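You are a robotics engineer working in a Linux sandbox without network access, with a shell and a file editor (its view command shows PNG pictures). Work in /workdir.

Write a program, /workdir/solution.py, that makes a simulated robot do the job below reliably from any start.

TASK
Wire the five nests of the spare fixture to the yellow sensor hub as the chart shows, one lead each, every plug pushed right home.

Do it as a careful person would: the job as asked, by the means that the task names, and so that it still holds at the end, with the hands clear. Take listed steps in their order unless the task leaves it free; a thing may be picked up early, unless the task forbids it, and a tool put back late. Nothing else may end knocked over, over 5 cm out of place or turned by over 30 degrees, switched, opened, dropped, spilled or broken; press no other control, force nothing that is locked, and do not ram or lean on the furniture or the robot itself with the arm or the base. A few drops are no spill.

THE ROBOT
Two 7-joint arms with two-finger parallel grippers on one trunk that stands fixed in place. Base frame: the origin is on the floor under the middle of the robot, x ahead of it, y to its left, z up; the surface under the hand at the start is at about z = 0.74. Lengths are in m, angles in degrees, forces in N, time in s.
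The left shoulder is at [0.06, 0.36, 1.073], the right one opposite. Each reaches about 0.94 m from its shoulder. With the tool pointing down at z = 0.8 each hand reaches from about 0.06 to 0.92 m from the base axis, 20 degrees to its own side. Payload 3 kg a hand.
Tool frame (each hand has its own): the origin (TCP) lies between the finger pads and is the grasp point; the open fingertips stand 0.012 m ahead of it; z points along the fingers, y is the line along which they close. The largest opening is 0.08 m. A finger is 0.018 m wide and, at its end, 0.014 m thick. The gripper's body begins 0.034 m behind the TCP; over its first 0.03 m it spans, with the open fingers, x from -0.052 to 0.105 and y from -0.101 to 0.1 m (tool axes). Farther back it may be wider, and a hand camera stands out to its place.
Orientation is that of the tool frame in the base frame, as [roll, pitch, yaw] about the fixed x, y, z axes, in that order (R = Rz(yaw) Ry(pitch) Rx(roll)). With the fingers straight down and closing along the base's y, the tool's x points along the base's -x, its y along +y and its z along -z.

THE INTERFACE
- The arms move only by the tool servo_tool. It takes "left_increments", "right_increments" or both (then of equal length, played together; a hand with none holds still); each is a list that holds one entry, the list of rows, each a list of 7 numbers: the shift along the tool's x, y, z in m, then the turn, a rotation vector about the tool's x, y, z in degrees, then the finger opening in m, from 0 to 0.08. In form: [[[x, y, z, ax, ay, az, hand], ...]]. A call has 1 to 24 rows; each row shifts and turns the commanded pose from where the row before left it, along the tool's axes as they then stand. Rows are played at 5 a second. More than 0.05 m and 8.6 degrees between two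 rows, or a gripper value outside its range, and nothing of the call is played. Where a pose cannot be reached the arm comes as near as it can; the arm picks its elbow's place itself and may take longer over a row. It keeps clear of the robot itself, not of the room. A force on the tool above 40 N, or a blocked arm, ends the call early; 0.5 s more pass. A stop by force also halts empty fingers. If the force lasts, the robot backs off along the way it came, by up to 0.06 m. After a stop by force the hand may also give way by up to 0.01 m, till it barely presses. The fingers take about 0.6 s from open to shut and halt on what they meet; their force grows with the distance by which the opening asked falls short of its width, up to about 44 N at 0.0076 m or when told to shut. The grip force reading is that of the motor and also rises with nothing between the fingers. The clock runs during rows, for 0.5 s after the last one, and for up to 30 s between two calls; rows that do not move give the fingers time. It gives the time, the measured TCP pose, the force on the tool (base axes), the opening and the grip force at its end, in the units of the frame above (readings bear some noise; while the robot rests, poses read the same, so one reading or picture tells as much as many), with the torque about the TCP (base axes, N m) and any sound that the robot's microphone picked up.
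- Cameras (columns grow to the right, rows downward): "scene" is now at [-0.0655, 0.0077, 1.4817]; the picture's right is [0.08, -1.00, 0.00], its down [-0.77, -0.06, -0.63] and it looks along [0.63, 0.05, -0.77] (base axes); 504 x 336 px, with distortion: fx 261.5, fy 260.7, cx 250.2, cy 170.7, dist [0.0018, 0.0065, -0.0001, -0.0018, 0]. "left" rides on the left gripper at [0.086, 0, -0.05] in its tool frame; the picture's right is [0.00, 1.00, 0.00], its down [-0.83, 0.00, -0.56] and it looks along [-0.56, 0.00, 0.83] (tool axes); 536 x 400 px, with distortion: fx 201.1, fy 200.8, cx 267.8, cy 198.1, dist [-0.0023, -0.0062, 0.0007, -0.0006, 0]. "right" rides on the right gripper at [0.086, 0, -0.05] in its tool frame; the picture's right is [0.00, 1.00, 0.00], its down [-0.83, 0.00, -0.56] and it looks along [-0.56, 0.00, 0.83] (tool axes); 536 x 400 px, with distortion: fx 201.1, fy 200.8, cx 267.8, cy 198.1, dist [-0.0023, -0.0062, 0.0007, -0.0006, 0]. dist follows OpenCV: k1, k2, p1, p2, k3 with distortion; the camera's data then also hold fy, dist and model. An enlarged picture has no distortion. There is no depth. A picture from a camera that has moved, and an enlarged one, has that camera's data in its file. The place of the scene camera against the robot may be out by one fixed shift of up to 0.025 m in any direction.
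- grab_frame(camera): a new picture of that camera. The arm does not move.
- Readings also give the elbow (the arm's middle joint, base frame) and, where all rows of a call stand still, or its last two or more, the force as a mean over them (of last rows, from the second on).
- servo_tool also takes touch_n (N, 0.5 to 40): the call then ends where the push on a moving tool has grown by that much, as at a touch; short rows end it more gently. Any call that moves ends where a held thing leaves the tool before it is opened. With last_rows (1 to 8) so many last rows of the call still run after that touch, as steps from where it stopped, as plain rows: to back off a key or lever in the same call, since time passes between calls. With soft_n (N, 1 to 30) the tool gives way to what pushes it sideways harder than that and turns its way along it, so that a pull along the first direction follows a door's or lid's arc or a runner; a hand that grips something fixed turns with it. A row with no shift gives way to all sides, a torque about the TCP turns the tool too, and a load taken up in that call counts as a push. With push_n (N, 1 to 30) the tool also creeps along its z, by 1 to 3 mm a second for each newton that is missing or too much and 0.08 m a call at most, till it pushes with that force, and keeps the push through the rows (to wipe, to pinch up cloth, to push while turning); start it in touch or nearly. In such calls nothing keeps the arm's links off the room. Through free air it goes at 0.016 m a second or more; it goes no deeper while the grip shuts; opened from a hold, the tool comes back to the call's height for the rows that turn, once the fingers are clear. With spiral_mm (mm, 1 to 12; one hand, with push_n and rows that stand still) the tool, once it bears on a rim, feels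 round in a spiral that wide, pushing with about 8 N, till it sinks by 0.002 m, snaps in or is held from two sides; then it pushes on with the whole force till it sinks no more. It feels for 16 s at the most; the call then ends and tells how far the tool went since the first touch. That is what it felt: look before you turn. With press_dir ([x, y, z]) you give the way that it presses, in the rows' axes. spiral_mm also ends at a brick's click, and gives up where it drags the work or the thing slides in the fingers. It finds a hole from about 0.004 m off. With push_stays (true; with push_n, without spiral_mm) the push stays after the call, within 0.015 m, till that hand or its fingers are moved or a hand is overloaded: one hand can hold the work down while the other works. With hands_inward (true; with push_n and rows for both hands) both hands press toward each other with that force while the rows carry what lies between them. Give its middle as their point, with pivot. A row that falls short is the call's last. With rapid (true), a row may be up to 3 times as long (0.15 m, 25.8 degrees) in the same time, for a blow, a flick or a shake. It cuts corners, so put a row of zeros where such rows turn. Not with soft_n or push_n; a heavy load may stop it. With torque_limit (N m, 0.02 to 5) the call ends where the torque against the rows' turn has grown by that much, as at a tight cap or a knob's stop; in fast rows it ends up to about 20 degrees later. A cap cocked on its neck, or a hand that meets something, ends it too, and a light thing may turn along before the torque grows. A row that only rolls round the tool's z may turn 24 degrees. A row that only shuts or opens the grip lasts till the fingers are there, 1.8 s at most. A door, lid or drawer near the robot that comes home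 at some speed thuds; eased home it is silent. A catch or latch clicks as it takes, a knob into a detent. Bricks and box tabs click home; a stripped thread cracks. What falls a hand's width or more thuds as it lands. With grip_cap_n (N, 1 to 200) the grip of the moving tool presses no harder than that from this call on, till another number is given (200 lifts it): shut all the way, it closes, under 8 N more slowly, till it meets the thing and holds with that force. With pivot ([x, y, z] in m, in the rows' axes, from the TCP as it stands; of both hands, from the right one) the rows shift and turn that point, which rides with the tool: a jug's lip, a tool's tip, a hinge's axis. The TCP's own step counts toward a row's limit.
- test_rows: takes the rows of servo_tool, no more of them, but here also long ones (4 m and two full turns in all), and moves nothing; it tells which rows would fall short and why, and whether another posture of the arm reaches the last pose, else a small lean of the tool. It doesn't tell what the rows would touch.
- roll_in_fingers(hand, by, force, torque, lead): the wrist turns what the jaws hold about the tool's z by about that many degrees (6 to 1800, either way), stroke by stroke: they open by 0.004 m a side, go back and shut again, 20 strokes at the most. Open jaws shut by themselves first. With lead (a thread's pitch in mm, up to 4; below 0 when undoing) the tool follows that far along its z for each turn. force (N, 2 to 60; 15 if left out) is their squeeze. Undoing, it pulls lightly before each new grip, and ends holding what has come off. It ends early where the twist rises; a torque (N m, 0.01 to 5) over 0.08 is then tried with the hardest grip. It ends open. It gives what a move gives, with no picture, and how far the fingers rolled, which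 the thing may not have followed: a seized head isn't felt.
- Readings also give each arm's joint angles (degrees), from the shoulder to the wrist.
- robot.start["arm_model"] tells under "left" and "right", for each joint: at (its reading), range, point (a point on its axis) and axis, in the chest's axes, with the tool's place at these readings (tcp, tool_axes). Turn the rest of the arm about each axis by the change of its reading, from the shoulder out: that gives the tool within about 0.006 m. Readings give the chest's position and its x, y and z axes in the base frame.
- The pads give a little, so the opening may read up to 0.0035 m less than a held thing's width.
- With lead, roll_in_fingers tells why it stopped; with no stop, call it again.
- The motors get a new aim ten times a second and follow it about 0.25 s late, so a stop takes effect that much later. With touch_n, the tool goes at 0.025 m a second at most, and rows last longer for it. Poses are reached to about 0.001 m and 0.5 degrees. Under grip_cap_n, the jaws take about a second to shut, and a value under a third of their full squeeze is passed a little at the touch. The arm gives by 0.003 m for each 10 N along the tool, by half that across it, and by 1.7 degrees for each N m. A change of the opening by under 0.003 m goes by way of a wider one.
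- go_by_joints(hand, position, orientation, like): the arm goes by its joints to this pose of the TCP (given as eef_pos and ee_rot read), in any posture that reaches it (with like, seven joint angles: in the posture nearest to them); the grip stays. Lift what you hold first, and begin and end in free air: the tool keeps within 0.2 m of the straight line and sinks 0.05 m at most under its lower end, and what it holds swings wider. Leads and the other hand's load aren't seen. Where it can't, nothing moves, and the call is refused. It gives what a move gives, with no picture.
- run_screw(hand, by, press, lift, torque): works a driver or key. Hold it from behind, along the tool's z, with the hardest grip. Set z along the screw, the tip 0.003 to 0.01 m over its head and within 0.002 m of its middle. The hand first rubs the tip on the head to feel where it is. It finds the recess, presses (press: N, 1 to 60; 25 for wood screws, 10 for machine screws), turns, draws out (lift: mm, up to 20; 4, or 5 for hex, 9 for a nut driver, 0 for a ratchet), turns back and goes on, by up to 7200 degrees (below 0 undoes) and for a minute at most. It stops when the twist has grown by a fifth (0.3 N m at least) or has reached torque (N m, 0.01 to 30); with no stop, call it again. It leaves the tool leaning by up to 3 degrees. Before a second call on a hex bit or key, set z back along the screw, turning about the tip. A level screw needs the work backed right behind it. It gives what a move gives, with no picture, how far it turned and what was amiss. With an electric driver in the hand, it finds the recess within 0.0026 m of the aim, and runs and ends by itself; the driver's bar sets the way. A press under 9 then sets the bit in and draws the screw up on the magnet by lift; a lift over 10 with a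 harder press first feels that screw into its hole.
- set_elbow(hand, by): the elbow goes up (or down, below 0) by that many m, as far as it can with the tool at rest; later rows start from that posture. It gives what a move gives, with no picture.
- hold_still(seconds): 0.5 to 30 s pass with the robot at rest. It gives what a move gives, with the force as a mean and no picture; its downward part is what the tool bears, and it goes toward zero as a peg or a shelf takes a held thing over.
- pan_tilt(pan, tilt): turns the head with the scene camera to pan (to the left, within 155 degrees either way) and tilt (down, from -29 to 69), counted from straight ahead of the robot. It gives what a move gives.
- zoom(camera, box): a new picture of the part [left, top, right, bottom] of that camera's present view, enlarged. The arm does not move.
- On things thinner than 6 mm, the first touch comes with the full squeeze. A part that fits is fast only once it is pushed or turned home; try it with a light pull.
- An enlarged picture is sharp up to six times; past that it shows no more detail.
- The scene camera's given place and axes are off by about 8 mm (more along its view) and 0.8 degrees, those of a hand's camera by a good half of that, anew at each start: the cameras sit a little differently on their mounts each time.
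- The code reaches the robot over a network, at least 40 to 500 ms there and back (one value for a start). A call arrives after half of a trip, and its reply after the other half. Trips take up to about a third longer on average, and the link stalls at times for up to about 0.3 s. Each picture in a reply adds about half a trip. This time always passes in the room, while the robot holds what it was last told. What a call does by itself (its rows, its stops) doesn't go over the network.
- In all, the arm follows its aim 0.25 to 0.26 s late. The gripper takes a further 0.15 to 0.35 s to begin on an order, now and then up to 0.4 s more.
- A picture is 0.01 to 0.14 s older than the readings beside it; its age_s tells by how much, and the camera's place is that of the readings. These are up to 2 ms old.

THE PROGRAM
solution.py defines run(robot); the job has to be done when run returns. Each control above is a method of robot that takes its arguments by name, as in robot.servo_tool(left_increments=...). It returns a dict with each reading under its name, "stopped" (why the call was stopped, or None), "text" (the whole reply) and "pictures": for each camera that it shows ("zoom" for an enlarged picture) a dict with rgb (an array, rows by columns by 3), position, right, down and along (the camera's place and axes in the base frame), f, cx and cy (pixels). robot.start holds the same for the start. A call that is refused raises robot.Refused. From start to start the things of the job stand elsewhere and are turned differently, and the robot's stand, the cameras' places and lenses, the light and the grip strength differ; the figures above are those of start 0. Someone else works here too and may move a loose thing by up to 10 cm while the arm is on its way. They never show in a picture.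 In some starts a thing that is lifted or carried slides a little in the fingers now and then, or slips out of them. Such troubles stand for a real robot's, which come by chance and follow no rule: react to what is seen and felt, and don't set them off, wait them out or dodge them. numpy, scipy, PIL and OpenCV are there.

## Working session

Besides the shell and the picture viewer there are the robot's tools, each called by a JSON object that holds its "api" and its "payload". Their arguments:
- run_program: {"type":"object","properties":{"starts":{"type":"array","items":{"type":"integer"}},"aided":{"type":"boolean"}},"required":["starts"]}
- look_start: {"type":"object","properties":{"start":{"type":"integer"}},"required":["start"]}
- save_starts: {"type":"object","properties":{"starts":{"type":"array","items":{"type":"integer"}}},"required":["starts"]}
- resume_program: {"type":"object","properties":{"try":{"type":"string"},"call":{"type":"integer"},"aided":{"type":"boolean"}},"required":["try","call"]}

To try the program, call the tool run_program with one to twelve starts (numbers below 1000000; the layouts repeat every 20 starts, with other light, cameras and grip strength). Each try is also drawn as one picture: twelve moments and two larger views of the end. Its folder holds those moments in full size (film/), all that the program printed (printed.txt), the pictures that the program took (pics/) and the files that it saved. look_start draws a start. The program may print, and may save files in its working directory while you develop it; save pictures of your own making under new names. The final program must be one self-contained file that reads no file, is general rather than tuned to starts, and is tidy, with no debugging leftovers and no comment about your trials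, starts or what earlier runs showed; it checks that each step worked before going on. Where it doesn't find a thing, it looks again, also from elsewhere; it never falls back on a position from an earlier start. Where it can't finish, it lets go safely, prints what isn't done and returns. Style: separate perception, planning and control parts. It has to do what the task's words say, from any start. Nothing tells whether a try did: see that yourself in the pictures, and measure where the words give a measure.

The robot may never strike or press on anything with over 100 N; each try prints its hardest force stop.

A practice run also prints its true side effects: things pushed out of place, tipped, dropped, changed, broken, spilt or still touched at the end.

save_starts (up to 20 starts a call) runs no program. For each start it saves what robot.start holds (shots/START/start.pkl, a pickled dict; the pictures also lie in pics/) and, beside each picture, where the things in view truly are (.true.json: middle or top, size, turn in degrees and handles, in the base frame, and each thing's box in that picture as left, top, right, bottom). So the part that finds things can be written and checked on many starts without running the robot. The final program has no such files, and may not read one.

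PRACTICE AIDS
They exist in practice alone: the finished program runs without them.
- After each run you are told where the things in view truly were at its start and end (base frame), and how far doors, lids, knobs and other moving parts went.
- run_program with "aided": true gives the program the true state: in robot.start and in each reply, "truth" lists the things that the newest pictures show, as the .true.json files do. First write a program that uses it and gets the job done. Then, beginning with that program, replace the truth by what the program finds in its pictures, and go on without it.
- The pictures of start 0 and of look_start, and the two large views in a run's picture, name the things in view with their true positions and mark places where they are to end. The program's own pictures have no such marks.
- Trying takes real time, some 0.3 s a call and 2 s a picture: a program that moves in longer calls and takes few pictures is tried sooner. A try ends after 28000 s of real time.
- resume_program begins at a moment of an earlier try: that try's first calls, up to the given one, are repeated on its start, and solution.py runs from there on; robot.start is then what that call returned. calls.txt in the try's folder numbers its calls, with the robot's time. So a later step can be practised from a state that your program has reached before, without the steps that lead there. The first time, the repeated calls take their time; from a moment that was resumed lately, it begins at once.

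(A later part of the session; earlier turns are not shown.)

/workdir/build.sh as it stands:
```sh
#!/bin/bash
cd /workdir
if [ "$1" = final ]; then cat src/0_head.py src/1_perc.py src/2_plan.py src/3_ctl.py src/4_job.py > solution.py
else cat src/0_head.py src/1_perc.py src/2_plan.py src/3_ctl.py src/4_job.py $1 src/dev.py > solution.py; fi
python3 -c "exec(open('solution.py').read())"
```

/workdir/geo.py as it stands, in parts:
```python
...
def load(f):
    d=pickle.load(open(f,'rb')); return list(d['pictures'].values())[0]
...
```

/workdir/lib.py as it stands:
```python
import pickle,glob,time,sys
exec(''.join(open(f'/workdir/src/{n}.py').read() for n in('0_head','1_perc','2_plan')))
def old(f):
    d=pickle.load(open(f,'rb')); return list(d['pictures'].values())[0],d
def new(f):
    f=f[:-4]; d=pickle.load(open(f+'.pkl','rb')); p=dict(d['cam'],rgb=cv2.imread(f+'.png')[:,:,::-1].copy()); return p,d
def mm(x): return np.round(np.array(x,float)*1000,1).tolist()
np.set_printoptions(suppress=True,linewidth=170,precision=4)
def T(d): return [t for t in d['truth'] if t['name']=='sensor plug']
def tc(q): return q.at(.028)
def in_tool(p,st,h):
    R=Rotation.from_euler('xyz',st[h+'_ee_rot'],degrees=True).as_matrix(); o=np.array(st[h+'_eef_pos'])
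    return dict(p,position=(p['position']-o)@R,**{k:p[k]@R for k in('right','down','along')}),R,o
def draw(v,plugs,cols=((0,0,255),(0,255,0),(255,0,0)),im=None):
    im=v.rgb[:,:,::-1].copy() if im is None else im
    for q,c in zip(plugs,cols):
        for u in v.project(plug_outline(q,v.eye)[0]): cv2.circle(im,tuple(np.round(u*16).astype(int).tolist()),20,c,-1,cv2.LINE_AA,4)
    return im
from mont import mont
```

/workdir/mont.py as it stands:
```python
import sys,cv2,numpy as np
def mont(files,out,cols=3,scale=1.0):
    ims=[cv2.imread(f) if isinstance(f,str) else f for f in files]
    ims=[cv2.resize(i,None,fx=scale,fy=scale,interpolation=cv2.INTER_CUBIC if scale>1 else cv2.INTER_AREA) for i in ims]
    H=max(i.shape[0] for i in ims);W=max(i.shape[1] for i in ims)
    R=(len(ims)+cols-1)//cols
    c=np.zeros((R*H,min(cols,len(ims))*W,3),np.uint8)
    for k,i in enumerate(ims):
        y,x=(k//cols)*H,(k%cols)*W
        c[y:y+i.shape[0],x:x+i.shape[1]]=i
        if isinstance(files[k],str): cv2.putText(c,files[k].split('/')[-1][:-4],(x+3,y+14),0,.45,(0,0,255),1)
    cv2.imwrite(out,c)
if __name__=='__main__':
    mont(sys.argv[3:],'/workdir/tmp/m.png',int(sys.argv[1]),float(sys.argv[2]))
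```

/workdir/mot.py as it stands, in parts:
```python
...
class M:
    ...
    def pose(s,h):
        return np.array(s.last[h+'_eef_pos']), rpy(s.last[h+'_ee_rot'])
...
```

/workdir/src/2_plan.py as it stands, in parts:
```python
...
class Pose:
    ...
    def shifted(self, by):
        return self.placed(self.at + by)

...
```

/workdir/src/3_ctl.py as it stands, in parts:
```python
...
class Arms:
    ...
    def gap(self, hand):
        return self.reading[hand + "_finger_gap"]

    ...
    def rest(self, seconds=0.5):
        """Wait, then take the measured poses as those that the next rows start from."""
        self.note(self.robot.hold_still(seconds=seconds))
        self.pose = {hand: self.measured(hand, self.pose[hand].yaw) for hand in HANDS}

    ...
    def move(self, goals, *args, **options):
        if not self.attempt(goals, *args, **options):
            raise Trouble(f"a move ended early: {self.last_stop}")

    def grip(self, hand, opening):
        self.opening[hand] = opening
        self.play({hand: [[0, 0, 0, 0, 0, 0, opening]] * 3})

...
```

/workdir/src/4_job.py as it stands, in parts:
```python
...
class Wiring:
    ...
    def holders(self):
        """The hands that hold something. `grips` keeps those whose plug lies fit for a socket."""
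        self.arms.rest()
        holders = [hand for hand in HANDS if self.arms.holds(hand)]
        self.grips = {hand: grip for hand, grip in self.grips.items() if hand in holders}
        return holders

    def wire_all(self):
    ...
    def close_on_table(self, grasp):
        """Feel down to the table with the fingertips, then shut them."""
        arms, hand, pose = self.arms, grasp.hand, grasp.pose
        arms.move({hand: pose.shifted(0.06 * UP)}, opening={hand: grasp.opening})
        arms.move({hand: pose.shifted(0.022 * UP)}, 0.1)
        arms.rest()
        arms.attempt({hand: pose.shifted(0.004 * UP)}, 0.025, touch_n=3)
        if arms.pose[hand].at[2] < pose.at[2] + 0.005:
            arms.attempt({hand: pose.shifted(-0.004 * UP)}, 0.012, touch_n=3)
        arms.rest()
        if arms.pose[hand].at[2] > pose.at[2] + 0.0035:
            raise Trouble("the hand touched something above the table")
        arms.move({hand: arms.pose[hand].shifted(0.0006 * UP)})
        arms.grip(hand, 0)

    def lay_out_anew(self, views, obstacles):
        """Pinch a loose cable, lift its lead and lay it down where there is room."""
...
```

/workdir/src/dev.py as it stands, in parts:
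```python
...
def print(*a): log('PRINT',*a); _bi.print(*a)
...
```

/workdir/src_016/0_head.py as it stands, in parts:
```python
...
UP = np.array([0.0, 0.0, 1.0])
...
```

View /workdir/tmp/m.png

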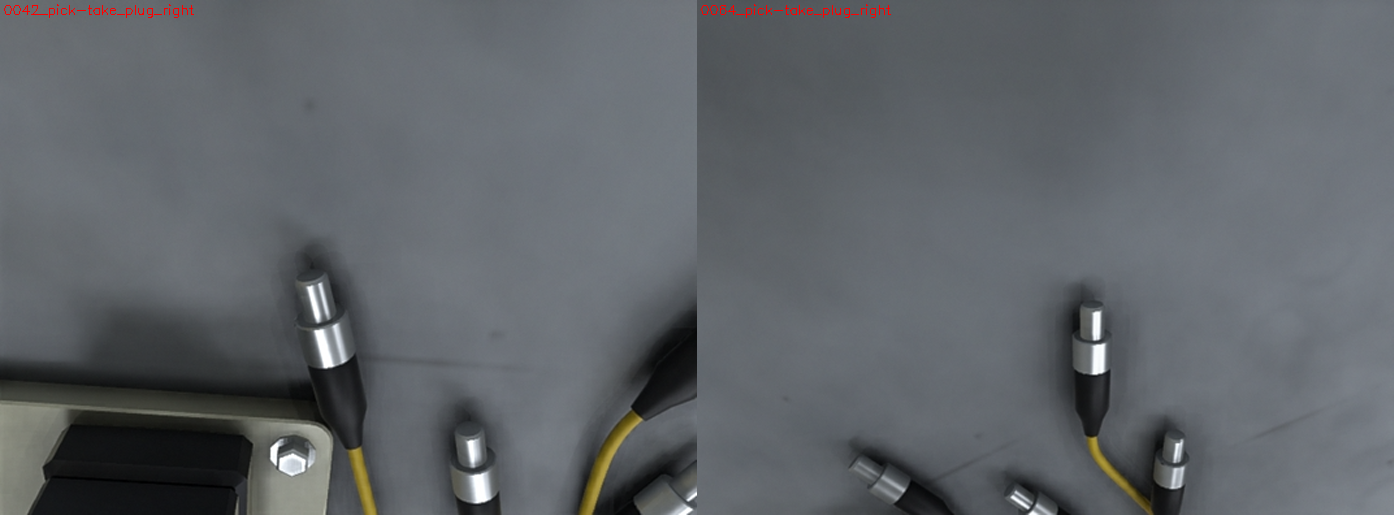

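```bash
cd /workdir; python3 - <<'E'
p='src/4_job.py'; s=open(p).read()
s=s.replace("""        arms.move({hand: arms.pose[hand].shifted(0.0006 * UP)})
        arms.grip(hand, 0)
""","""        arms.move({hand: arms.pose[hand].shifted(0.0006 * UP)})
        arms.grip(hand, 0)
        arms.rest()
""")
s=s.replace("""        self.grips = {hand: grip for hand, grip in self.grips.items() if hand in holders}
""","""        self.grips = {hand: grip for hand, grip in self.grips.items()
                      if hand in holders and self.arms.gap(hand) > 0.012}
""")
open(p,'w').write(s)
E
./build.sh
```

```text
(no output)
```

{"api": "run_program", "payload": {"starts": [21,22,23,24,28,31,32,33,35,37,38,39], "aided": true}}

```text
start 21: the program ran to its end; ended at 1374 s after 636 calls; force stops 0; side effects: none; picture: runs/020_start21/film.png
truly, at the start (base frame, m): sensor lead middle [0.566, 0.488, 0.743]; sensor plug middle [0.718, 0.438, 0.747], turned -114.0 degrees; sensor plug middle [0.649, 0.429, 0.747], turned -114.0 degrees; sensor lead middle [0.569, 0.302, 0.743]; sensor plug middle [0.712, 0.374, 0.747], turned -74.0 degrees; sensor plug middle [0.669, 0.318, 0.747], turned -68.0 degrees; sensor lead middle [0.567, 0.324, 0.745]; sensor plug middle [0.716, 0.264, 0.747], turned -106.0 degrees; sensor plug middle [0.637, 0.254, 0.748], turned -123.0 degrees; sensor lead middle [0.608, -0.327, 0.743]; sensor plug middle [0.756, -0.266, 0.747], turned -73.0 degrees; sensor plug middle [0.709, -0.318, 0.747], turned -73.0 degrees; sensor lead middle [0.618, -0.373, 0.744]; sensor plug middle [0.773, -0.374, 0.747], turned -119.0 degrees; sensor plug middle [0.703, -0.377, 0.748], turned -119.0 degrees; wiring chart middle [0.912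, 0.091, 0.873], turned -104.0 degrees
truly, at the end (base frame, m): sensor lead middle [0.558, -0.107, 0.85]; sensor plug middle [0.483, -0.03, 0.79], turned -54.0 degrees; sensor plug middle [0.568, -0.226, 0.79], turned 145.0 degrees; sensor lead middle [0.56, -0.029, 0.852]; sensor plug middle [0.483, 0.024, 0.79], turned -54.0 degrees; sensor plug middle [0.568, -0.133, 0.79], turned 144.0 degrees; sensor lead middle [0.559, 0.01, 0.863]; sensor plug middle [0.568, 0.146, 0.79], turned 167.0 degrees; sensor plug middle [0.483, -0.084, 0.79], turned -34.0 degrees; sensor lead middle [0.509, -0.027, 0.82]; sensor plug middle [0.483, -0.138, 0.79], turned -124.0 degrees; sensor plug middle [0.568, -0.04, 0.79], turned 34.0 degrees; sensor lead middle [0.487, 0.027, 0.822]; sensor plug middle [0.568, 0.053, 0.79], turned -52.0 degrees; sensor plug middle [0.483, 0.079, 0.79], turned -125.0 degrees
nest 2 to hub A: the caught plug does not lie well in the fingers
All five leads are wired.

start 22: the program ran to its end; ended at 1855 s after 852 calls; force stops 0; side effects: none; picture: runs/020_start22/film.png
truly, at the start (base frame, m): sensor lead middle [0.71, 0.384, 0.743]; sensor plug middle [0.866, 0.414, 0.747], turned -81.0 degrees; sensor plug middle [0.812, 0.37, 0.747], turned -81.0 degrees; sensor lead middle [0.503, 0.33, 0.743]; sensor plug middle [0.662, 0.347, 0.747], turned -89.0 degrees; sensor plug middle [0.602, 0.31, 0.747], turned -89.0 degrees; sensor lead middle [0.664, 0.337, 0.748]; sensor plug middle [0.811, 0.293, 0.747], turned -104.0 degrees; sensor plug middle [0.745, 0.272, 0.747], turned -104.0 degrees; sensor lead middle [0.701, -0.253, 0.743]; sensor plug middle [0.842, -0.184, 0.747], turned -74.0 degrees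; sensor plug middle [0.794, -0.235, 0.747], turned -74.0 degrees; sensor lead middle [0.604, -0.237, 0.747]; sensor plug middle [0.753, -0.289, 0.747], turned -113.0 degrees; sensor plug middle [0.684, -0.299, 0.747], turned -113.0 degrees
truly, at the end (base frame, m): sensor lead middle [0.53, 0.083, 0.824]; sensor plug middle [0.618, 0.196, 0.79], turned -7.0 degrees; sensor plug middle [0.533, -0.035, 0.79], turned 133.0 degrees; sensor lead middle [0.586, 0.171, 0.84]; sensor plug middle [0.533, 0.128, 0.79], turned -55.0 degrees; sensor plug middle [0.618, 0.104, 0.79], turned 147.0 degrees; sensor lead middle [0.55, -0.043, 0.828]; sensor plug middle [0.618, -0.083, 0.79], turned 147.0 degrees; sensor plug middle [0.534, 0.074, 0.79], turned -56.0 degrees; sensor lead middle [0.586, -0.093, 0.887]; sensor plug middle [0.534, 0.02, 0.79], turned 32.0 degrees; sensor plug middle [0.618, -0.176, 0.79], turned -146.0 degrees; sensor lead middle [0.562, 0.025, 0.822]; sensor plug middle [0.533, -0.088, 0.79], turned -99.0 degrees; sensor plug middle [0.618, 0.01, 0.79], turned 33.0 degrees
nest 3 to hub E: the caught plug does not lie well in the fingers
nest 1 to hub D: the hand touched something above the table
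nest 1 to hub D: the hand touched something above the table
nest 5 to hub C: the cable has no room round it
nest 5 to hub C: the cable has no room round it
nest 5 to hub C: the cable has no room round it
nest 5 to hub C: the cable has no room round it
All five leads are wired.

start 23: the program ran to its end; ended at 1372 s after 619 calls; force stops 0; side effects: none; picture: runs/020_start23/film.png
truly, at the start (base frame, m): sensor lead middle [0.711, 0.405, 0.743]; sensor plug middle [0.871, 0.408, 0.747], turned -94.0 degrees; sensor plug middle [0.808, 0.377, 0.747], turned -94.0 degrees; sensor lead middle [0.553, 0.386, 0.743]; sensor plug middle [0.706, 0.341, 0.747], turned -111.0 degrees; sensor plug middle [0.637, 0.33, 0.747], turned -111.0 degrees; sensor lead middle [0.602, 0.266, 0.743]; sensor plug middle [0.761, 0.288, 0.747], turned -88.0 degrees; sensor plug middle [0.702, 0.249, 0.747], turned -88.0 degrees; sensor lead middle [0.707, -0.324, 0.743]; sensor plug middle [0.845, -0.244, 0.747], turned -65.0 degrees; sensor plug middle [0.806, -0.302, 0.747], turned -65.0 degrees; sensor lead middle [0.559, -0.378, 0.743]; sensor plug middle [0.703, -0.448, 0.747], turned -121.0 degrees; sensor plug middle [0.633, -0.448, 0.747], turned -121.0 degrees
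truly, at the end (base frame, m): sensor lead middle [0.528, 0.052, 0.826]; sensor plug middle [0.532, -0.084, 0.79], turned -42.0 degrees; sensor plug middle [0.618, 0.146, 0.79], turned -168.0 degrees; sensor lead middle [0.545, 0.015, 0.82]; sensor plug middle [0.618, 0.053, 0.79], turned 147.0 degrees; sensor plug middle [0.533, 0.078, 0.79], turned -48.0 degrees; sensor lead middle [0.61, -0.133, 0.834]; sensor plug middle [0.618, -0.04, 0.79], turned 167.0 degrees; sensor plug middle [0.533, -0.138, 0.79], turned -30.0 degrees; sensor lead middle [0.618, -0.028, 0.868]; sensor plug middle [0.533, 0.024, 0.79], turned -155.0 degrees; sensor plug middle [0.618, -0.132, 0.79], turned 23.0 degrees; sensor lead middle [0.559, -0.119, 0.903]; sensor plug middle [0.618, -0.225, 0.79], turned 14.0 degrees; sensor plug middle [0.534, -0.03, 0.79], turned -143.0 degrees
All five leads are wired.

start 24: the program ran to its end; ended at 1328 s after 643 calls; force stops 0; side effects: none; picture: runs/020_start24/film.png
truly, at the start (base frame, m): sensor lead middle [0.593, 0.394, 0.745]; sensor plug middle [0.756, 0.384, 0.747], turned -98.0 degrees; sensor plug middle [0.682, 0.358, 0.747], turned -97.0 degrees; sensor lead middle [0.623, 0.327, 0.745]; sensor plug middle [0.777, 0.287, 0.747], turned -104.0 degrees; sensor plug middle [0.709, 0.275, 0.747], turned -108.0 degrees; sensor lead middle [0.573, 0.271, 0.743]; sensor plug middle [0.709, 0.186, 0.747], turned -128.0 degrees; sensor plug middle [0.64, 0.195, 0.747], turned -128.0 degrees; sensor lead middle [0.653, -0.281, 0.777]; sensor plug middle [0.779, -0.278, 0.747], turned -75.0 degrees; sensor plug middle [0.724, -0.329, 0.747], turned -75.0 degrees; sensor lead middle [0.478, -0.408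, 0.743]; sensor plug middle [0.632, -0.452, 0.747], turned -111.0 degrees; sensor plug middle [0.563, -0.464, 0.747], turned -111.0 degrees; wiring chart middle [0.927, 0.013, 0.873], turned -109.0 degrees
truly, at the end (base frame, m): sensor lead middle [0.561, -0.04, 0.871]; sensor plug middle [0.568, 0.096, 0.79], turned -171.0 degrees; sensor plug middle [0.483, -0.134, 0.79], turned -48.0 degrees; sensor lead middle [0.54, 0.067, 0.87]; sensor plug middle [0.483, 0.028, 0.79], turned -57.0 degrees; sensor plug middle [0.568, 0.003, 0.79], turned 153.0 degrees; sensor lead middle [0.563, -0.181, 0.838]; sensor plug middle [0.568, -0.09, 0.79], turned 168.0 degrees; sensor plug middle [0.483, -0.188, 0.79], turned -33.0 degrees; sensor lead middle [0.497, -0.189, 0.889]; sensor plug middle [0.568, -0.276, 0.79], turned 33.0 degrees; sensor plug middle [0.483, -0.08, 0.79], turned -122.0 degrees; sensor lead middle [0.481, -0.121, 0.819]; sensor plug middle [0.568, -0.183, 0.79], turned -5.0 degrees; sensor plug middle [0.483, -0.026, 0.79], turned -129.0 degrees
All five leads are wired.

start 28: the program ran to its end; ended at 1847 s after 943 calls; force stops 0; side effects: none; picture: runs/020_start28/film.png
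truly, at the start (base frame, m): sensor lead middle [0.436, 0.404, 0.745]; sensor plug middle [0.595, 0.421, 0.747], turned -90.0 degrees; sensor plug middle [0.535, 0.384, 0.747], turned -88.0 degrees; sensor lead middle [0.597, 0.403, 0.746]; sensor plug middle [0.746, 0.439, 0.747], turned -73.0 degrees; sensor plug middle [0.699, 0.386, 0.747], turned -73.0 degrees; sensor lead middle [0.497, 0.357, 0.743]; sensor plug middle [0.653, 0.323, 0.747], turned -108.0 degrees; sensor plug middle [0.585, 0.307, 0.747], turned -108.0 degrees; sensor lead middle [0.596, -0.187, 0.766]; sensor plug middle [0.716, -0.282, 0.747], turned -129.0 degrees; sensor plug middle [0.646, -0.272, 0.747], turned -129.0 degrees; sensor lead middle [0.428, -0.324, 0.743]; sensor plug middle [0.588, -0.325, 0.747], turned -96.0 degrees; sensor plug middle [0.525, -0.355, 0.747], turned -96.0 degrees; wiring chart middle [0.883, 0.152, 0.873], turned -84.0 degrees
truly, at the end (base frame, m): sensor lead middle [0.54, -0.052, 0.897]; sensor plug middle [0.568, -0.176, 0.79], turned 137.0 degrees; sensor plug middle [0.483, 0.02, 0.79], turned 83.0 degrees; sensor lead middle [0.476, 0.093, 0.805]; sensor plug middle [0.483, -0.034, 0.79], turned -38.0 degrees; sensor plug middle [0.568, 0.196, 0.79], turned -170.0 degrees; sensor lead middle [0.484, 0.063, 0.832]; sensor plug middle [0.567, 0.103, 0.79], turned 141.0 degrees; sensor plug middle [0.483, 0.128, 0.79], turned -42.0 degrees; sensor lead middle [0.528, -0.033, 0.832]; sensor plug middle [0.483, -0.088, 0.79], turned -110.0 degrees; sensor plug middle [0.568, 0.01, 0.79], turned 79.0 degrees; sensor lead middle [0.567, 0.019, 0.874]; sensor plug middle [0.483, 0.074, 0.79], turned -145.0 degrees; sensor plug middle [0.568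, -0.083, 0.79], turned 11.0 degrees
nest 5 to hub C: the lead is caught fast
nest 5 to hub C: the hand touched something above the table
nest 5 to hub C: the lead is caught fast
nest 5 to hub C: the lead is caught fast
nest 5 to hub C: the hanging plug is not to be seen from close by
nest 5 to hub C: the hanging plug is not to be seen from close by
nest 5 to hub C: the caught plug does not lie well in the fingers
All five leads are wired.

start 31: the program ran to its end; ended at 1733 s after 752 calls; force stops 0; side effects: none; picture: runs/020_start31/film.png
truly, at the start (base frame, m): sensor lead middle [0.589, 0.374, 0.743]; sensor plug middle [0.745, 0.339, 0.747], turned -108.0 degrees; sensor plug middle [0.677, 0.323, 0.747], turned -108.0 degrees; sensor lead middle [0.492, 0.306, 0.743]; sensor plug middle [0.636, 0.235, 0.747], turned -122.0 degrees; sensor plug middle [0.566, 0.236, 0.747], turned -122.0 degrees; sensor lead middle [0.704, 0.239, 0.743]; sensor plug middle [0.852, 0.177, 0.747], turned -118.0 degrees; sensor plug middle [0.782, 0.174, 0.747], turned -118.0 degrees; sensor lead middle [0.645, -0.419, 0.743]; sensor plug middle [0.805, -0.415, 0.747], turned -94.0 degrees; sensor plug middle [0.742, -0.447, 0.747], turned -94.0 degrees; sensor lead middle [0.49, -0.596, 0.743]; sensor plug middle [0.617, -0.5, 0.747], turned -58.0 degrees; sensor plug middle [0.585, -0.562, 0.747], turned -58.0 degrees
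truly, at the end (base frame, m): sensor lead middle [0.589, 0.374, 0.743]; sensor plug middle [0.745, 0.339, 0.747], turned -108.0 degrees; sensor plug middle [0.677, 0.323, 0.747], turned -108.0 degrees; sensor lead middle [0.56, 0.183, 0.748]; sensor plug middle [0.508, 0.31, 0.748], turned -142.0 degrees; sensor plug middle [0.668, 0.22, 0.748], turned 99.0 degrees; sensor lead middle [0.511, 0.196, 0.744]; sensor plug middle [0.665, 0.201, 0.747], turned -98.0 degrees; sensor plug middle [0.599, 0.228, 0.748], turned -56.0 degrees; sensor lead middle [0.49, -0.451, 0.744]; sensor plug middle [0.642, -0.473, 0.748], turned -137.0 degrees; sensor plug middle [0.507, -0.557, 0.751], turned 165.0 degrees; sensor lead middle [0.49, -0.597, 0.743]; sensor plug middle [0.615, -0.498, 0.747], turned -55.0 degrees; sensor plug middle [0.585, -0.562, 0.747], turned -58.0 degrees
nest 3 to hub E: the plug does not go home
nest 3 to hub E: no plug hangs at the station
nest 3 to hub E: the plug does not go home
nest 3 to hub E: the plug does not go home
nest 3 to hub E: a move ended early: stopped in row 12 (right hand): the held thing left the tool; the commanded pose is now the measured one
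nest 3 to hub E: no plug hangs at the station
nest 3 to hub E: the plug does not go home
nest 3 to hub E: the plug does not go home
nest 3 to hub E: no plug hangs at the station
nest 3 to hub E: no plug hangs at the station
nest 3 to hub E: the hanging plug is not to be seen from close by
nest 3 to hub E: the caught plug does not lie well in the fingers
nest 3 to hub E: the caught plug does not lie well in the fingers
nest 3 to hub E: the caught plug does not lie well in the fingers
nest 3 to hub E: the hand touched something above the table
nest 3 to hub E: the hand touched something above the table
nest 3 to hub E: the hand touched something above the table
nest 3 to hub E: the caught plug does not lie well in the fingers
nest 3 to hub E: the caught plug does not lie well in the fingers
nest 3 to hub E: the caught plug does not lie well in the fingers
Giving up, as too many steps have failed. Not done: nest 3 to hub E, nest 2 to hub A, nest 4 to hub B, nest 1 to hub D, nest 5 to hub C.

start 32: the program ran to its end; ended at 1400 s after 669 calls; force stops 0; side effects: none; picture: runs/020_start32/film.png
truly, at the start (base frame, m): sensor lead middle [0.554, 0.378, 0.743]; sensor plug middle [0.71, 0.416, 0.747], turned -81.0 degrees; sensor plug middle [0.656, 0.372, 0.747], turned -81.0 degrees; sensor lead middle [0.708, 0.286, 0.743]; sensor plug middle [0.867, 0.299, 0.747], turned -91.0 degrees; sensor plug middle [0.806, 0.264, 0.747], turned -91.0 degrees; sensor lead middle [0.448, 0.269, 0.743]; sensor plug middle [0.604, 0.236, 0.747], turned -107.0 degrees; sensor plug middle [0.536, 0.219, 0.747], turned -107.0 degrees; sensor lead middle [0.526, -0.349, 0.743]; sensor plug middle [0.678, -0.301, 0.747], turned -78.0 degrees;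 sensor plug middle [0.628, -0.349, 0.747], turned -78.0 degrees; sensor lead middle [0.642, -0.285, 0.758]; sensor plug middle [0.78, -0.362, 0.747], turned -125.0 degrees; sensor plug middle [0.71, -0.357, 0.747], turned -125.0 degrees
truly, at the end (base frame, m): sensor lead middle [0.537, -0.153, 0.859]; sensor plug middle [0.619, -0.226, 0.79], turned 146.0 degrees; sensor plug middle [0.534, -0.03, 0.79], turned -55.0 degrees; sensor lead middle [0.533, 0.053, 0.826]; sensor plug middle [0.532, -0.084, 0.79], turned -54.0 degrees; sensor plug middle [0.618, 0.146, 0.79], turned -165.0 degrees; sensor lead middle [0.529, -0.05, 0.809]; sensor plug middle [0.533, -0.138, 0.79], turned -34.0 degrees; sensor plug middle [0.618, -0.04, 0.79], turned -166.0 degrees; sensor lead middle [0.624, 0.093, 0.821]; sensor plug middle [0.533, 0.078, 0.79], turned -168.0 degrees; sensor plug middle [0.617, 0.052, 0.79], turned 33.0 degrees; sensor lead middle [0.524, -0.058, 0.816]; sensor plug middle [0.618, -0.133, 0.79], turned -12.0 degrees; sensor plug middle [0.534, 0.025, 0.794], turned -117.0 degrees
nest 1 to hub D: a move ended early: stopped in row 14 (left hand): the held thing left the tool; the commanded pose is now the measured one
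All five leads are wired.

start 33: the program ran to its end; ended at 1423 s after 628 calls; force stops 0; side effects: none; picture: runs/020_start33/film.png
truly, at the start (base frame, m): sensor lead middle [0.665, 0.337, 0.743]; sensor plug middle [0.815, 0.392, 0.747], turned -76.0 degrees; sensor plug middle [0.766, 0.342, 0.747], turned -76.0 degrees; sensor lead middle [0.541, 0.299, 0.744]; sensor plug middle [0.701, 0.297, 0.748], turned -94.0 degrees; sensor plug middle [0.638, 0.268, 0.747], turned -96.0 degrees; sensor lead middle [0.701, 0.197, 0.743]; sensor plug middle [0.84, 0.261, 0.747], turned -60.0 degrees; sensor plug middle [0.807, 0.199, 0.747], turned -60.0 degrees; sensor lead middle [0.546, -0.312, 0.743]; sensor plug middle [0.703, -0.345, 0.747], turned -113.0 degrees; sensor plug middle [0.633, -0.354, 0.747], turned -113.0 degrees; sensor lead middle [0.641, -0.5, 0.743]; sensor plug middle [0.783, -0.427, 0.747], turned -68.0 degrees; sensor plug middle [0.741, -0.483, 0.747], turned -68.0 degrees
truly, at the end (base frame, m): sensor lead middle [0.609, -0.158, 0.852]; sensor plug middle [0.533, -0.081, 0.79], turned -57.0 degrees; sensor plug middle [0.618, -0.276, 0.79], turned 147.0 degrees; sensor lead middle [0.523, -0.13, 0.826]; sensor plug middle [0.618, -0.183, 0.79], turned 146.0 degrees; sensor plug middle [0.533, -0.026, 0.79], turned -54.0 degrees; sensor lead middle [0.604, -0.183, 0.826]; sensor plug middle [0.618, -0.09, 0.79], turned 168.0 degrees; sensor plug middle [0.533, -0.188, 0.79], turned -42.0 degrees; sensor lead middle [0.598, -0.039, 0.858]; sensor plug middle [0.618, 0.096, 0.79], turned 14.0 degrees; sensor plug middle [0.533, -0.134, 0.79], turned -102.0 degrees; sensor lead middle [0.523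, -0.023, 0.816]; sensor plug middle [0.618, 0.003, 0.79], turned 13.0 degrees; sensor plug middle [0.533, 0.028, 0.79], turned -129.0 degrees
All five leads are wired.

start 35: the program ran to its end; ended at 1268 s after 625 calls; force stops 0; side effects: none; picture: runs/020_start35/film.png
truly, at the start (base frame, m): sensor lead middle [0.404, 0.314, 0.743]; sensor plug middle [0.564, 0.322, 0.747], turned -93.0 degrees; sensor plug middle [0.502, 0.288, 0.747], turned -93.0 degrees; sensor lead middle [0.446, 0.268, 0.743]; sensor plug middle [0.607, 0.275, 0.747], turned -101.0 degrees; sensor plug middle [0.541, 0.25, 0.747], turned -101.0 degrees; sensor lead middle [0.542, 0.149, 0.743]; sensor plug middle [0.692, 0.203, 0.747], turned -73.0 degrees; sensor plug middle [0.645, 0.151, 0.747], turned -73.0 degrees; sensor lead middle [0.467, -0.45, 0.743]; sensor plug middle [0.619, -0.402, 0.747], turned -78.0 degrees; sensor plug middle [0.568, -0.45, 0.747], turned -78.0 degrees; sensor lead middle [0.451, -0.601, 0.743]; sensor plug middle [0.583, -0.511, 0.747], turned -61.0 degrees; sensor plug middle [0.548, -0.572, 0.747], turned -61.0 degrees; wiring chart middle [0.836, -0.045, 0.873], turned -93.0 degrees
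truly, at the end (base frame, m): sensor lead middle [0.52, -0.091, 0.865]; sensor plug middle [0.518, 0.046, 0.79], turned 149.0 degrees; sensor plug middle [0.433, -0.184, 0.79], turned -36.0 degrees; sensor lead middle [0.517, -0.129, 0.852]; sensor plug middle [0.433, -0.076, 0.79], turned -34.0 degrees; sensor plug middle [0.518, -0.232, 0.79], turned 146.0 degrees; sensor lead middle [0.507, -0.207, 0.85]; sensor plug middle [0.433, -0.13, 0.79], turned -56.0 degrees; sensor plug middle [0.518, -0.326, 0.79], turned 147.0 degrees; sensor lead middle [0.498, -0.242, 0.828]; sensor plug middle [0.518, -0.14, 0.79], turned 22.0 degrees; sensor plug middle [0.433, -0.238, 0.79], turned -106.0 degrees; sensor lead middle [0.417, -0.073, 0.825]; sensor plug middle [0.518, -0.046, 0.79], turned 11.0 degrees; sensor plug middle [0.433, -0.022, 0.79], turned -140.0 degrees
All five leads are wired.

start 37: the program ran to its end; ended at 2035 s after 1058 calls; force stops 0; side effects: none; picture: runs/020_start37/film.png
truly, at the start (base frame, m): sensor lead middle [0.67, 0.425, 0.743]; sensor plug middle [0.823, 0.38, 0.747], turned -112.0 degrees; sensor plug middle [0.754, 0.369, 0.747], turned -112.0 degrees; sensor lead middle [0.61, 0.318, 0.743]; sensor plug middle [0.769, 0.305, 0.747], turned -100.0 degrees; sensor plug middle [0.704, 0.28, 0.747], turned -100.0 degrees; sensor lead middle [0.517, 0.089, 0.743]; sensor plug middle [0.637, 0.195, 0.747], turned -54.0 degrees; sensor plug middle [0.61, 0.13, 0.747], turned -54.0 degrees; sensor lead middle [0.584, -0.373, 0.745]; sensor plug middle [0.745, -0.331, 0.747], turned -79.0 degrees; sensor plug middle [0.679, -0.389, 0.748], turned -82.0 degrees; sensor lead middle [0.642, -0.416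, 0.743]; sensor plug middle [0.798, -0.391, 0.747], turned -86.0 degrees; sensor plug middle [0.745, -0.428, 0.747], turned -87.0 degrees
truly, at the end (base frame, m): sensor lead middle [0.67, 0.425, 0.743]; sensor plug middle [0.823, 0.38, 0.747], turned -112.0 degrees; sensor plug middle [0.754, 0.369, 0.747], turned -112.0 degrees; sensor lead middle [0.61, 0.318, 0.743]; sensor plug middle [0.769, 0.305, 0.747], turned -100.0 degrees; sensor plug middle [0.704, 0.28, 0.747], turned -100.0 degrees; sensor lead middle [0.517, 0.089, 0.743]; sensor plug middle [0.637, 0.195, 0.747], turned -54.0 degrees; sensor plug middle [0.61, 0.13, 0.747], turned -54.0 degrees; sensor lead middle [0.588, -0.371, 0.743]; sensor plug middle [0.745, -0.333, 0.748], turned -79.0 degrees; sensor plug middle [0.687, -0.39, 0.748], turned -88.0 degrees; sensor lead middle [0.548, -0.442, 0.752]; sensor plug middle [0.454, -0.526, 0.747], turned -135.0 degrees; sensor plug middle [0.707, -0.441, 0.749], turned -144.0 degrees
nest 3 to hub E: the plug does not go home
nest 3 to hub E: the plug does not go home
nest 3 to hub E: the plug does not go home
nest 3 to hub E: the plug does not go home
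nest 3 to hub E: the plug does not go home
nest 3 to hub E: the plug does not go home
nest 3 to hub E: the plug does not go home
nest 3 to hub E: the hanging plug is not to be seen from close by
nest 3 to hub E: the hanging plug is not to be seen from close by
nest 3 to hub E: the plug does not go home
nest 3 to hub E: the plug does not go home
nest 3 to hub E: the plug does not go home
nest 3 to hub E: the plug does not go home
nest 3 to hub E: no plug hangs at the station
nest 3 to hub E: the plug does not go home
nest 3 to hub E: no plug hangs at the station
nest 3 to hub E: no plug hangs at the station
nest 3 to hub E: the plug does not go home
nest 3 to hub E: no plug hangs at the station
nest 3 to hub E: no plug hangs at the station
Giving up, as too many steps have failed. Not done: nest 3 to hub E, nest 2 to hub A, nest 4 to hub B, nest 1 to hub D, nest 5 to hub C.

start 38: the program ran to its end; ended at 1272 s after 635 calls; force stops 0; side effects: none; picture: runs/020_start38/film.png
truly, at the start (base frame, m): sensor lead middle [0.629, 0.427, 0.743]; sensor plug middle [0.788, 0.441, 0.747], turned -90.0 degrees; sensor plug middle [0.728, 0.406, 0.747], turned -90.0 degrees; sensor lead middle [0.411, 0.387, 0.743]; sensor plug middle [0.565, 0.344, 0.747], turned -111.0 degrees; sensor plug middle [0.497, 0.332, 0.748], turned -110.0 degrees; sensor lead middle [0.42, 0.347, 0.744]; sensor plug middle [0.557, 0.26, 0.747], turned -126.0 degrees; sensor plug middle [0.482, 0.27, 0.747], turned -128.0 degrees; sensor lead middle [0.445, -0.354, 0.743]; sensor plug middle [0.598, -0.307, 0.747], turned -78.0 degrees; sensor plug middle [0.546, -0.354, 0.747], turned -78.0 degrees; sensor lead middle [0.402, -0.429, 0.743]; sensor plug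 middle [0.562, -0.416, 0.747], turned -91.0 degrees; sensor plug middle [0.501, -0.451, 0.747], turned -91.0 degrees; wiring chart middle [0.885, -0.007, 0.873], turned -79.0 degrees
truly, at the end (base frame, m): sensor lead middle [0.559, -0.109, 0.855]; sensor plug middle [0.483, -0.031, 0.79], turned -55.0 degrees; sensor plug middle [0.568, -0.226, 0.79], turned 146.0 degrees; sensor lead middle [0.538, 0.035, 0.879]; sensor plug middle [0.483, 0.079, 0.79], turned -31.0 degrees; sensor plug middle [0.568, 0.053, 0.79], turned 127.0 degrees; sensor lead middle [0.575, -0.108, 0.815]; sensor plug middle [0.568, -0.039, 0.79], turned 86.0 degrees; sensor plug middle [0.483, -0.138, 0.79], turned 124.0 degrees; sensor lead middle [0.552, 0.008, 0.864]; sensor plug middle [0.568, 0.146, 0.79], turned 32.0 degrees; sensor plug middle [0.483, -0.084, 0.79], turned -124.0 degrees; sensor lead middle [0.477, -0.064, 0.807]; sensor plug middle [0.568, -0.133, 0.79], turned 22.0 degrees; sensor plug middle [0.483, 0.024, 0.79], turned -143.0 degrees
nest 3 to hub E: the caught plug does not lie well in the fingers
All five leads are wired.

start 39: the program ran to its end; ended at 1408 s after 645 calls; force stops 0; side effects: none; picture: runs/020_start39/film.png
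truly, at the start (base frame, m): sensor lead middle [0.518, 0.499, 0.745]; sensor plug middle [0.679, 0.508, 0.747], turned -91.0 degrees; sensor plug middle [0.614, 0.472, 0.747], turned -95.0 degrees; sensor lead middle [0.564, 0.444, 0.743]; sensor plug middle [0.717, 0.399, 0.747], turned -112.0 degrees; sensor plug middle [0.647, 0.386, 0.747], turned -112.0 degrees; sensor lead middle [0.581, 0.306, 0.743]; sensor plug middle [0.74, 0.296, 0.747], turned -99.0 degrees; sensor plug middle [0.675, 0.27, 0.747], turned -99.0 degrees; sensor lead middle [0.618, -0.233, 0.743]; sensor plug middle [0.776, -0.262, 0.747], turned -115.0 degrees; sensor plug middle [0.706, -0.269, 0.747], turned -115.0 degrees; sensor lead middle [0.668, -0.372, 0.743]; sensor plug middle [0.823, -0.335, 0.747], turned -82.0 degrees; sensor plug middle [0.769, -0.379, 0.747], turned -82.0 degrees
truly, at the end (base frame, m): sensor lead middle [0.611, 0.059, 0.864]; sensor plug middle [0.618, 0.196, 0.79], turned 169.0 degrees; sensor plug middle [0.533, -0.034, 0.79], turned -37.0 degrees; sensor lead middle [0.592, 0.172, 0.848]; sensor plug middle [0.533, 0.128, 0.79], turned -30.0 degrees; sensor plug middle [0.617, 0.103, 0.79], turned 144.0 degrees; sensor lead middle [0.608, 0.021, 0.845]; sensor plug middle [0.533, 0.074, 0.79], turned -32.0 degrees; sensor plug middle [0.618, -0.083, 0.79], turned 168.0 degrees; sensor lead middle [0.542, -0.096, 0.879]; sensor plug middle [0.618, -0.176, 0.79], turned -31.0 degrees; sensor plug middle [0.533, 0.02, 0.79], turned -130.0 degrees; sensor lead middle [0.559, 0.023, 0.817]; sensor plug middle [0.533, -0.088, 0.79], turned -125.0 degrees; sensor plug middle [0.618, 0.01, 0.79], turned 33.0 degrees
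nest 4 to hub B: the caught plug does not lie well in the fingers
All five leads are wired.
```

```bash
cd /workdir; grep -n -m1 "does not go home" runs/020_start31/log.txt; awk '/PRINT/{exit} {a[NR]=$0} END{for(i=NR-48;i<NR;i++) print a[i]}' runs/020_start31/log.txt | sed -e 's/; the commanded pose is now the measured one//' -e "s/'//g" | cut -c1-200; grep -m1 CAL runs/020_start31/log.txt; grep -m1 CAL runs/020_start37/log.txt
```

```text
107:PRINT nest 3 to hub E: the plug does not go home
 HANG 0091 [526.0, -223.8, 1039.3] err[-0.0, -0.8, 0.3] ax[-0.03, -0.03] 
 HANG 0093 [526.0, -223.9, 1039.3] err[-0.1, -0.9, 0.3] ax[-0.03, -0.02] 
#94 t223.3 catch  R10 [548,-228,1052] F[0,0,0] g79.5 J[72,-8,-64,127,25,61,-85]
#95 t226.4 catch  R8 [526,-224,1051] F[1,0,0] g32.4 J[70,-15,-61,132,19,58,-79]
#96 t228.6 catch/grip  R3 [526,-224,1051] F[0,-1,0] g14.3 J[70,-15,-61,132,19,58,-79]
 HELD 0098 right [5.6, 0.3, 12.3] slant 26.4 tilt 11 true [5.0, 0.2, 13.4] tilt 11
#100 t236.3 carry  L14 [579,-99,1180] F[0,-1,0] g14.5 J[2,13,39,97,8,48,-169] R14 [580,-358,1181] F[-1,0,0] g14.3 J[51,-14,-51,113,3,73,-39]
#101 t240.0 carry  L11 [616,-139,1069] F[1,0,-1] g14.5 J[36,62,19,19,-10,105,-136] R11 [514,-329,1071] F[0,1,-1] g14.3 J[36,-24,-30,142,-17,49,17]
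#102 t241.2 carry  L5 [616,-139,1069] F[0,-1,0] g14.5 J[35,62,19,19,-10,105,-136] R5 [514,-329,1066] F[0,0,0] g14.3 J[36,-23,-30,143,-17,48,17]
   TEXT left hand out of reach, approached as far as the arm can: row 1 (row 1: the arm is stretched; short by 0.005 m and 1.0 degrees)
#103 t242.5 plug_in  L2 [621,-138,1050] F[0,1,0] g14.5 J[31,55,21,37,-10,96,-135]
#106 t246.8 plug_in  L12 [618,-138,980] F[0,0,0] g14.5 J[33,67,21,24,-8,101,-137]
   TEXT left hand out of reach, approached as far as the arm can: row 6 (row 6: the arm is stretched; short by 0.019 m and 2.0 degrees)
 HELD 0108 left [4.5, 0.2, 11.5] slant 24.6 tilt 8 true [4.3, -0.3, 12.8] tilt 9
#109 t252.5 plug_in/push_home  L13 [617,-138,918] F[0,0,0] g14.5 J[34,71,15,25,-2,98,-138]
   TEXT left hand out of reach, approached as far as the arm can: row 10 (row 10: the arm is stretched; short by 0.007 m and 0.0 degrees)
#110 t254.7 plug_in/push_home  L13 [616,-137,896] F[0,0,-1] g14.5 J[34,73,15,24,-1,98,-139]
   TEXT left hand out of reach, approached as far as the arm can: row 6 (row 6: the arm is stretched; short by 0.011 m and 1.0 degrees)
#112 t259.0 plug_in/push_home {touch_n: 4} L16 [616,-136,876] F[0,1,0] g14.5 J[33,73,15,27,-1,96,-139]
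   TEXT left hand out of reach, approached as far as the arm can: row 9 (row 9: the arm is stretched; short by 0.005 m and 0.0 degrees)
#113 t261.6 plug_in/push_home {touch_n: 4} L16 [615,-136,862] F[0,1,0] g14.5 J[33,75,16,27,-1,95,-139]
   TEXT left hand out of reach, approached as far as the arm can: row 8 (row 8: the arm is stretched; short by 0.005 m and 0.0 degrees)
#114 t274.6 plug_in/push_home/press {push_n: 20, spiral_mm: 4} L8 [615,-135,837] F[0,0,0] g14.5 J[33,77,16,27,-1,93,-140]
   TEXT left hand out of reach, approached as far as the arm can: row 8 (row 8: the arm is stretched; short by 0.0 m and 0.0 degrees)
#116 t277.7 plug_in  L8 [615,-134,847] F[0,0,0] g14.5 J[33,77,16,25,-1,95,-140]
   TEXT left hand out of reach, approached as far as the arm can: row 3 (row 3: the arm is stretched; short by 0.019 m and 0.0 degrees)
#119 t281.0 plug_in  L2 [614,-134,849] F[0,0,0] g14.5 J[34,79,16,21,-1,97,-140]
   TEXT left hand out of reach, approached as far as the arm can: row 1 (row 1: the arm is stretched; short by 0.012 m and 1.0 degrees)
 HELD 0121 left [4.1, 0.2, 11.7] slant 25.4 tilt 3 true [5.0, -0.4, 12.5] tilt 3
#122 t285.1 plug_in/push_home  L4 [614,-133,848] F[-1,0,0] g14.5 J[33,78,16,23,-1,96,-140]
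   TEXT left hand out of reach, approached as far as the arm can: row 2 (row 2: the arm is stretched; short by 0.01 m and 1.0 degrees)
#124 t288.5 plug_in/push_home {touch_n: 4} L13 [613,-132,843] F[-1,1,0] g14.5 J[33,77,15,26,0,95,-140]
   TEXT left hand out of reach, approached as far as the arm can: row 5 (row 5: the arm is stretched; short by 0.005 m and 0.0 degrees)
#125 t301.4 plug_in/push_home/press {push_n: 20, spiral_mm: 6} L8 [613,-132,824] F[0,0,0] g14.5 J[33,77,15,27,0,93,-140]
   TEXT left hand out of reach, approached as far as the arm can: row 6, 7, 8 (row 6: the arm is stretched; short by 0.0 m and 0.0 degrees)
#127 t304.7 plug_in  L9 [613,-132,840] F[0,0,-1] g14.5 J[33,78,15,23,0,96,-140]
   TEXT left hand out of reach, approached as far as the arm can: row 3 (row 3: the arm is stretched; short by 0.008 m and 0.0 degrees)
#130 t308.1 plug_in  L3 [613,-132,846] F[0,0,0] g14.5 J[33,76,15,26,0,95,-140]
   TEXT left hand out of reach, approached as far as the arm can: row 2 (row 2: the arm is stretched; short by 0.023 m and 1.0 degrees)
 HELD 0132 left [4.1, 0.2, 11.8] slant 25.6 tilt 2 true [4.8, -0.1, 12.4] tilt 2
#133 t312.1 plug_in/push_home  L4 [612,-132,844] F[0,-1,0] g14.5 J[32,74,16,31,0,92,-140]
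   TEXT left hand out of reach, approached as far as the arm can: row 2 (row 2: the arm is stretched; short by 0.009 m and 1.0 degrees)
#135 t315.3 plug_in/push_home {touch_n: 4} L12 [612,-132,843] F[0,-1,-1] g14.5 J[33,76,16,27,0,94,-140]
   TEXT left hand out of reach, approached as far as the arm can: row 4 (row 4: the arm is stretched; short by 0.003 m and 0.0 degrees)
#136 t328.3 plug_in/push_home/press {push_n: 20, spiral_mm: 8} L8 [612,-132,822] F[0,-1,1] g14.5 J[33,78,16,26,0,93,-140]
   TEXT left hand out of reach, approached as far as the arm can: row 7, 8 (row 7: the arm is stretched; short by 0.0 m and 0.0 degrees)
#138 t331.5 plug_in/rise  L6 [612,-131,912] F[0,0,0] g14.5 J[32,71,16,27,0,100,-138]
   TEXT left hand out of reach, approached as far as the arm can: row 4 (row 4: the arm is stretched; short by 0.021 m and 0.0 degrees)
 CAL ([[618.6, -139.7, 774.4], [533.5, -129.7, 774.7]], {'left': ([-5.3, 2.6, -7.1], [0.24, -0.1, 0.17]), 'right': ([1.2, -0.8, -1.1], [-0.13, -0.08, 0.11])}) [9, 10, 10, 10, 9, 11, 10, 10]
 CAL ([[667.8, -89.2, 774.8], [583.1, -79.3, 775.0]], {'left': ([0.1, 4.3, 8.4], [-0.21, -0.13, -0.03]), 'right': ([3.8, -2.3, 0.2], [0.52, 0.02, 0.21])}) [9, 10, 10, 10, 9, 10, 10, 10]
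```

```bash
cd /workdir; awk '/PRINT/{exit} {a[NR]=$0} END{for(i=NR-34;i<NR;i++) print a[i]}' runs/020_start37/log.txt | sed -e 's/; the commanded pose is now the measured one//' -e "s/'//g" | cut -c1-200
```

```text
   TEXT left hand out of reach, approached as far as the arm can: row 6 (row 6: the arm is stretched; short by 0.028 m and 2.0 degrees)
 HELD 0110 left [-0.7, 0.5, 16.2] slant 19.3 tilt 5 true [-1.8, -0.5, 16.2] tilt 8
#111 t205.8 plug_in/push_home  L23 [671,-88,928] F[0,0,1] g13.8 J[27,68,18,29,-7,94,-144]
   TEXT left hand out of reach, approached as far as the arm can: row 10 (row 10: the arm is stretched; short by 0.01 m and 0.0 degrees)
#113 t210.0 plug_in/push_home {touch_n: 4} L22 [671,-87,895] F[1,-1,0] g13.8 J[29,71,13,29,-2,93,-145]
   TEXT left hand out of reach, approached as far as the arm can: row 13 (row 13: the arm is stretched; short by 0.005 m and 0.0 degrees)
#114 t212.8 plug_in/push_home {touch_n: 4} L22 [670,-86,873] F[0,0,0] g13.8 J[30,74,11,25,0,93,-145]
   TEXT left hand out of reach, approached as far as the arm can: row 11 (row 11: the arm is stretched; short by 0.005 m and 0.0 degrees)
#115 t225.3 plug_in/push_home/press {push_n: 20, spiral_mm: 4} L8 [670,-86,840] F[0,-1,0] g13.8 J[30,77,11,26,0,90,-146]
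   TEXT left hand out of reach, approached as far as the arm can: row 8 (row 8: the arm is stretched; short by 0.0 m and 0.0 degrees)
#117 t227.6 plug_in  L8 [670,-86,858] F[1,1,0] g13.8 J[30,74,11,28,0,91,-145]
   TEXT left hand out of reach, approached as far as the arm can: row 3 (row 3: the arm is stretched; short by 0.01 m and 1.0 degrees)
#120 t229.5 plug_in  L2 [669,-86,860] F[0,0,-2] g13.8 J[31,79,11,18,0,96,-145]
   TEXT left hand out of reach, approached as far as the arm can: row 1 (row 1: the arm is stretched; short by 0.008 m and 1.0 degrees)
 HELD 0122 left [-1.5, 0.5, 16.5] slant 21.8 tilt 5 true [-2.0, 0.6, 16.5] tilt 5
#123 t232.4 plug_in/push_home  L5 [669,-84,859] F[0,0,0] g13.8 J[30,74,11,27,0,92,-146]
   TEXT left hand out of reach, approached as far as the arm can: row 2 (row 2: the arm is stretched; short by 0.007 m and 1.0 degrees)
#125 t235.2 plug_in/push_home {touch_n: 4} L16 [668,-84,855] F[0,0,0] g13.8 J[30,78,10,20,0,95,-146]
   TEXT left hand out of reach, approached as far as the arm can: row 5 (row 5: the arm is stretched; short by 0.004 m and 1.0 degrees)
#126 t247.7 plug_in/push_home/press {push_n: 20, spiral_mm: 6} L8 [669,-83,838] F[1,1,0] g13.8 J[31,81,10,18,0,94,-146]
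   TEXT left hand out of reach, approached as far as the arm can: row 5, 6, 7, 8 (row 5: the arm is stretched; short by 0.0 m and 0.0 degrees)
#128 t249.9 plug_in  L8 [669,-84,839] F[0,0,0] g13.8 J[31,80,10,20,0,93,-146]
   TEXT left hand out of reach, approached as far as the arm can: row 2 (row 2: the arm is stretched; short by 0.009 m and 0.0 degrees)
#131 t251.8 plug_in  L3 [668,-84,842] F[0,0,0] g13.8 J[29,74,11,30,0,90,-145]
   TEXT left hand out of reach, approached as far as the arm can: row 1 (row 1: the arm is stretched; short by 0.005 m and 1.0 degrees)
 HELD 0133 left [-1.5, 0.6, 16.5] slant 21.7 tilt 4 true [-1.6, -0.0, 16.6] tilt 4
#134 t254.6 plug_in/push_home  L3 [667,-83,842] F[0,0,1] g13.8 J[29,73,11,32,0,88,-145]
   TEXT left hand out of reach, approached as far as the arm can: row 2 (row 2: the arm is stretched; short by 0.009 m and 2.0 degrees)
#136 t257.1 plug_in/push_home {touch_n: 4} L10 [665,-81,839] F[0,1,0] g13.8 J[29,72,10,34,0,88,-146]
   TEXT left hand out of reach, approached as far as the arm can: row 4 (row 4: the arm is stretched; short by 0.003 m and 0.0 degrees)
#137 t269.6 plug_in/push_home/press {push_n: 20, spiral_mm: 8} L8 [667,-82,821] F[1,0,-1] g13.8 J[29,75,10,31,0,88,-146]
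   TEXT left hand out of reach, approached as far as the arm can: row 6, 7, 8 (row 6: the arm is stretched; short by 0.0 m and 0.0 degrees)
#139 t272.1 plug_in/rise  L6 [666,-82,901] F[0,0,-1] g13.8 J[30,74,10,22,0,98,-145]
   TEXT left hand out of reach, approached as far as the arm can: row 4 (row 4: the arm is stretched; short by 0.032 m and 0.0 degrees)
```

```bash
cd /workdir; ls shots | tr '\n' ' '; python3 - <<'E'
from lib import *
d=pickle.load(open('shots/0/start.pkl','rb')); m=d['arm_model']['left']
print(m.keys() if isinstance(m,dict) else m)
for k,v in m.items(): print(k,v)
for f in sorted(glob.glob('runs/0[12][607]_start*/bench.pkl'),key=lambda f:int(f.split('start')[1].split('/')[0])%20):
    s,foot,e=pickle.load(open(f,'rb')); print(int(f.split('start')[1].split('/')[0])%20,[int(round(x)) for x in mm(s[2,:2])],end='; ')
E
grep -c "out of reach" runs/020_*/log.txt
```

```text
0 1 10 11 12 13 14 15 16 17 18 19 2 3 4 5 6 7 8 9 dict_keys(['at', 'range', 'point', 'axis', 'slides', 'tcp', 'tool_axes'])
at [3.51, -21.66, 3.52, 148.77, 1.63, 52.88, 5.83]
range [[-164.0, 164.0], [-99.0, 99.0], [-164.0, 164.0], [6.0, 174.0], [-164.0, 164.0], [-33.0, 179.0], [-209.0, 119.0]]
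point [[0.06, 0.36, 0.0], [0.06, 0.36, 0.0], [-0.0564, 0.3671, 0.2937], [0.0197, 0.3574, 0.3241], [0.3735, 0.3191, 0.158], [0.3735, 0.3191, 0.158], [0.4611, 0.3102, 0.051]]
axis [[0.0, 0.0, -1.0], [0.0613, 0.9981, 0.0], [0.3684, -0.0226, -0.9294], [0.1181, 0.9927, 0.0227], [-0.7932, 0.0806, 0.6036], [0.1011, 0.9949, 0.0], [0.0001, 0.0, 1.0]]
slides [False, False, False, False, False, False, False]
tcp [0.461, 0.3102, -0.049]
tool_axes [[-1.0, -0.0004, 0.0001], [-0.0004, 1.0, 0.0], [-0.0001, 0.0, -1.0]]
0 [518, 10]; 1 [568, -39]; 1 [568, -40]; 2 [617, 10]; 2 [618, 10]; 3 [618, -39]; 3 [618, -39]; 4 [568, -91]; 4 [568, -89]; 5 [619, -140]; 6 [517, 10]; 7 [668, 9]; 8 [567, 11]; 8 [568, 11]; 8 [567, 11]; 9 [568, -140]; 10 [518, -40]; 11 [619, -140]; 12 [618, -40]; 13 [619, -90]; 13 [618, -90]; 13 [618, -90]; 14 [568, -90]; 15 [518, -140]; 16 [518, -140]; 17 [668, -89]; 18 [568, -40]; 19 [618, 10]; runs/020_start21/log.txt:2
runs/020_start22/log.txt:4
runs/020_start23/log.txt:0
runs/020_start24/log.txt:0
runs/020_start28/log.txt:1
runs/020_start31/log.txt:102
runs/020_start32/log.txt:1
runs/020_start33/log.txt:1
runs/020_start35/log.txt:3
runs/020_start37/log.txt:263
runs/020_start38/log.txt:0
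runs/020_start39/log.txt:9
```

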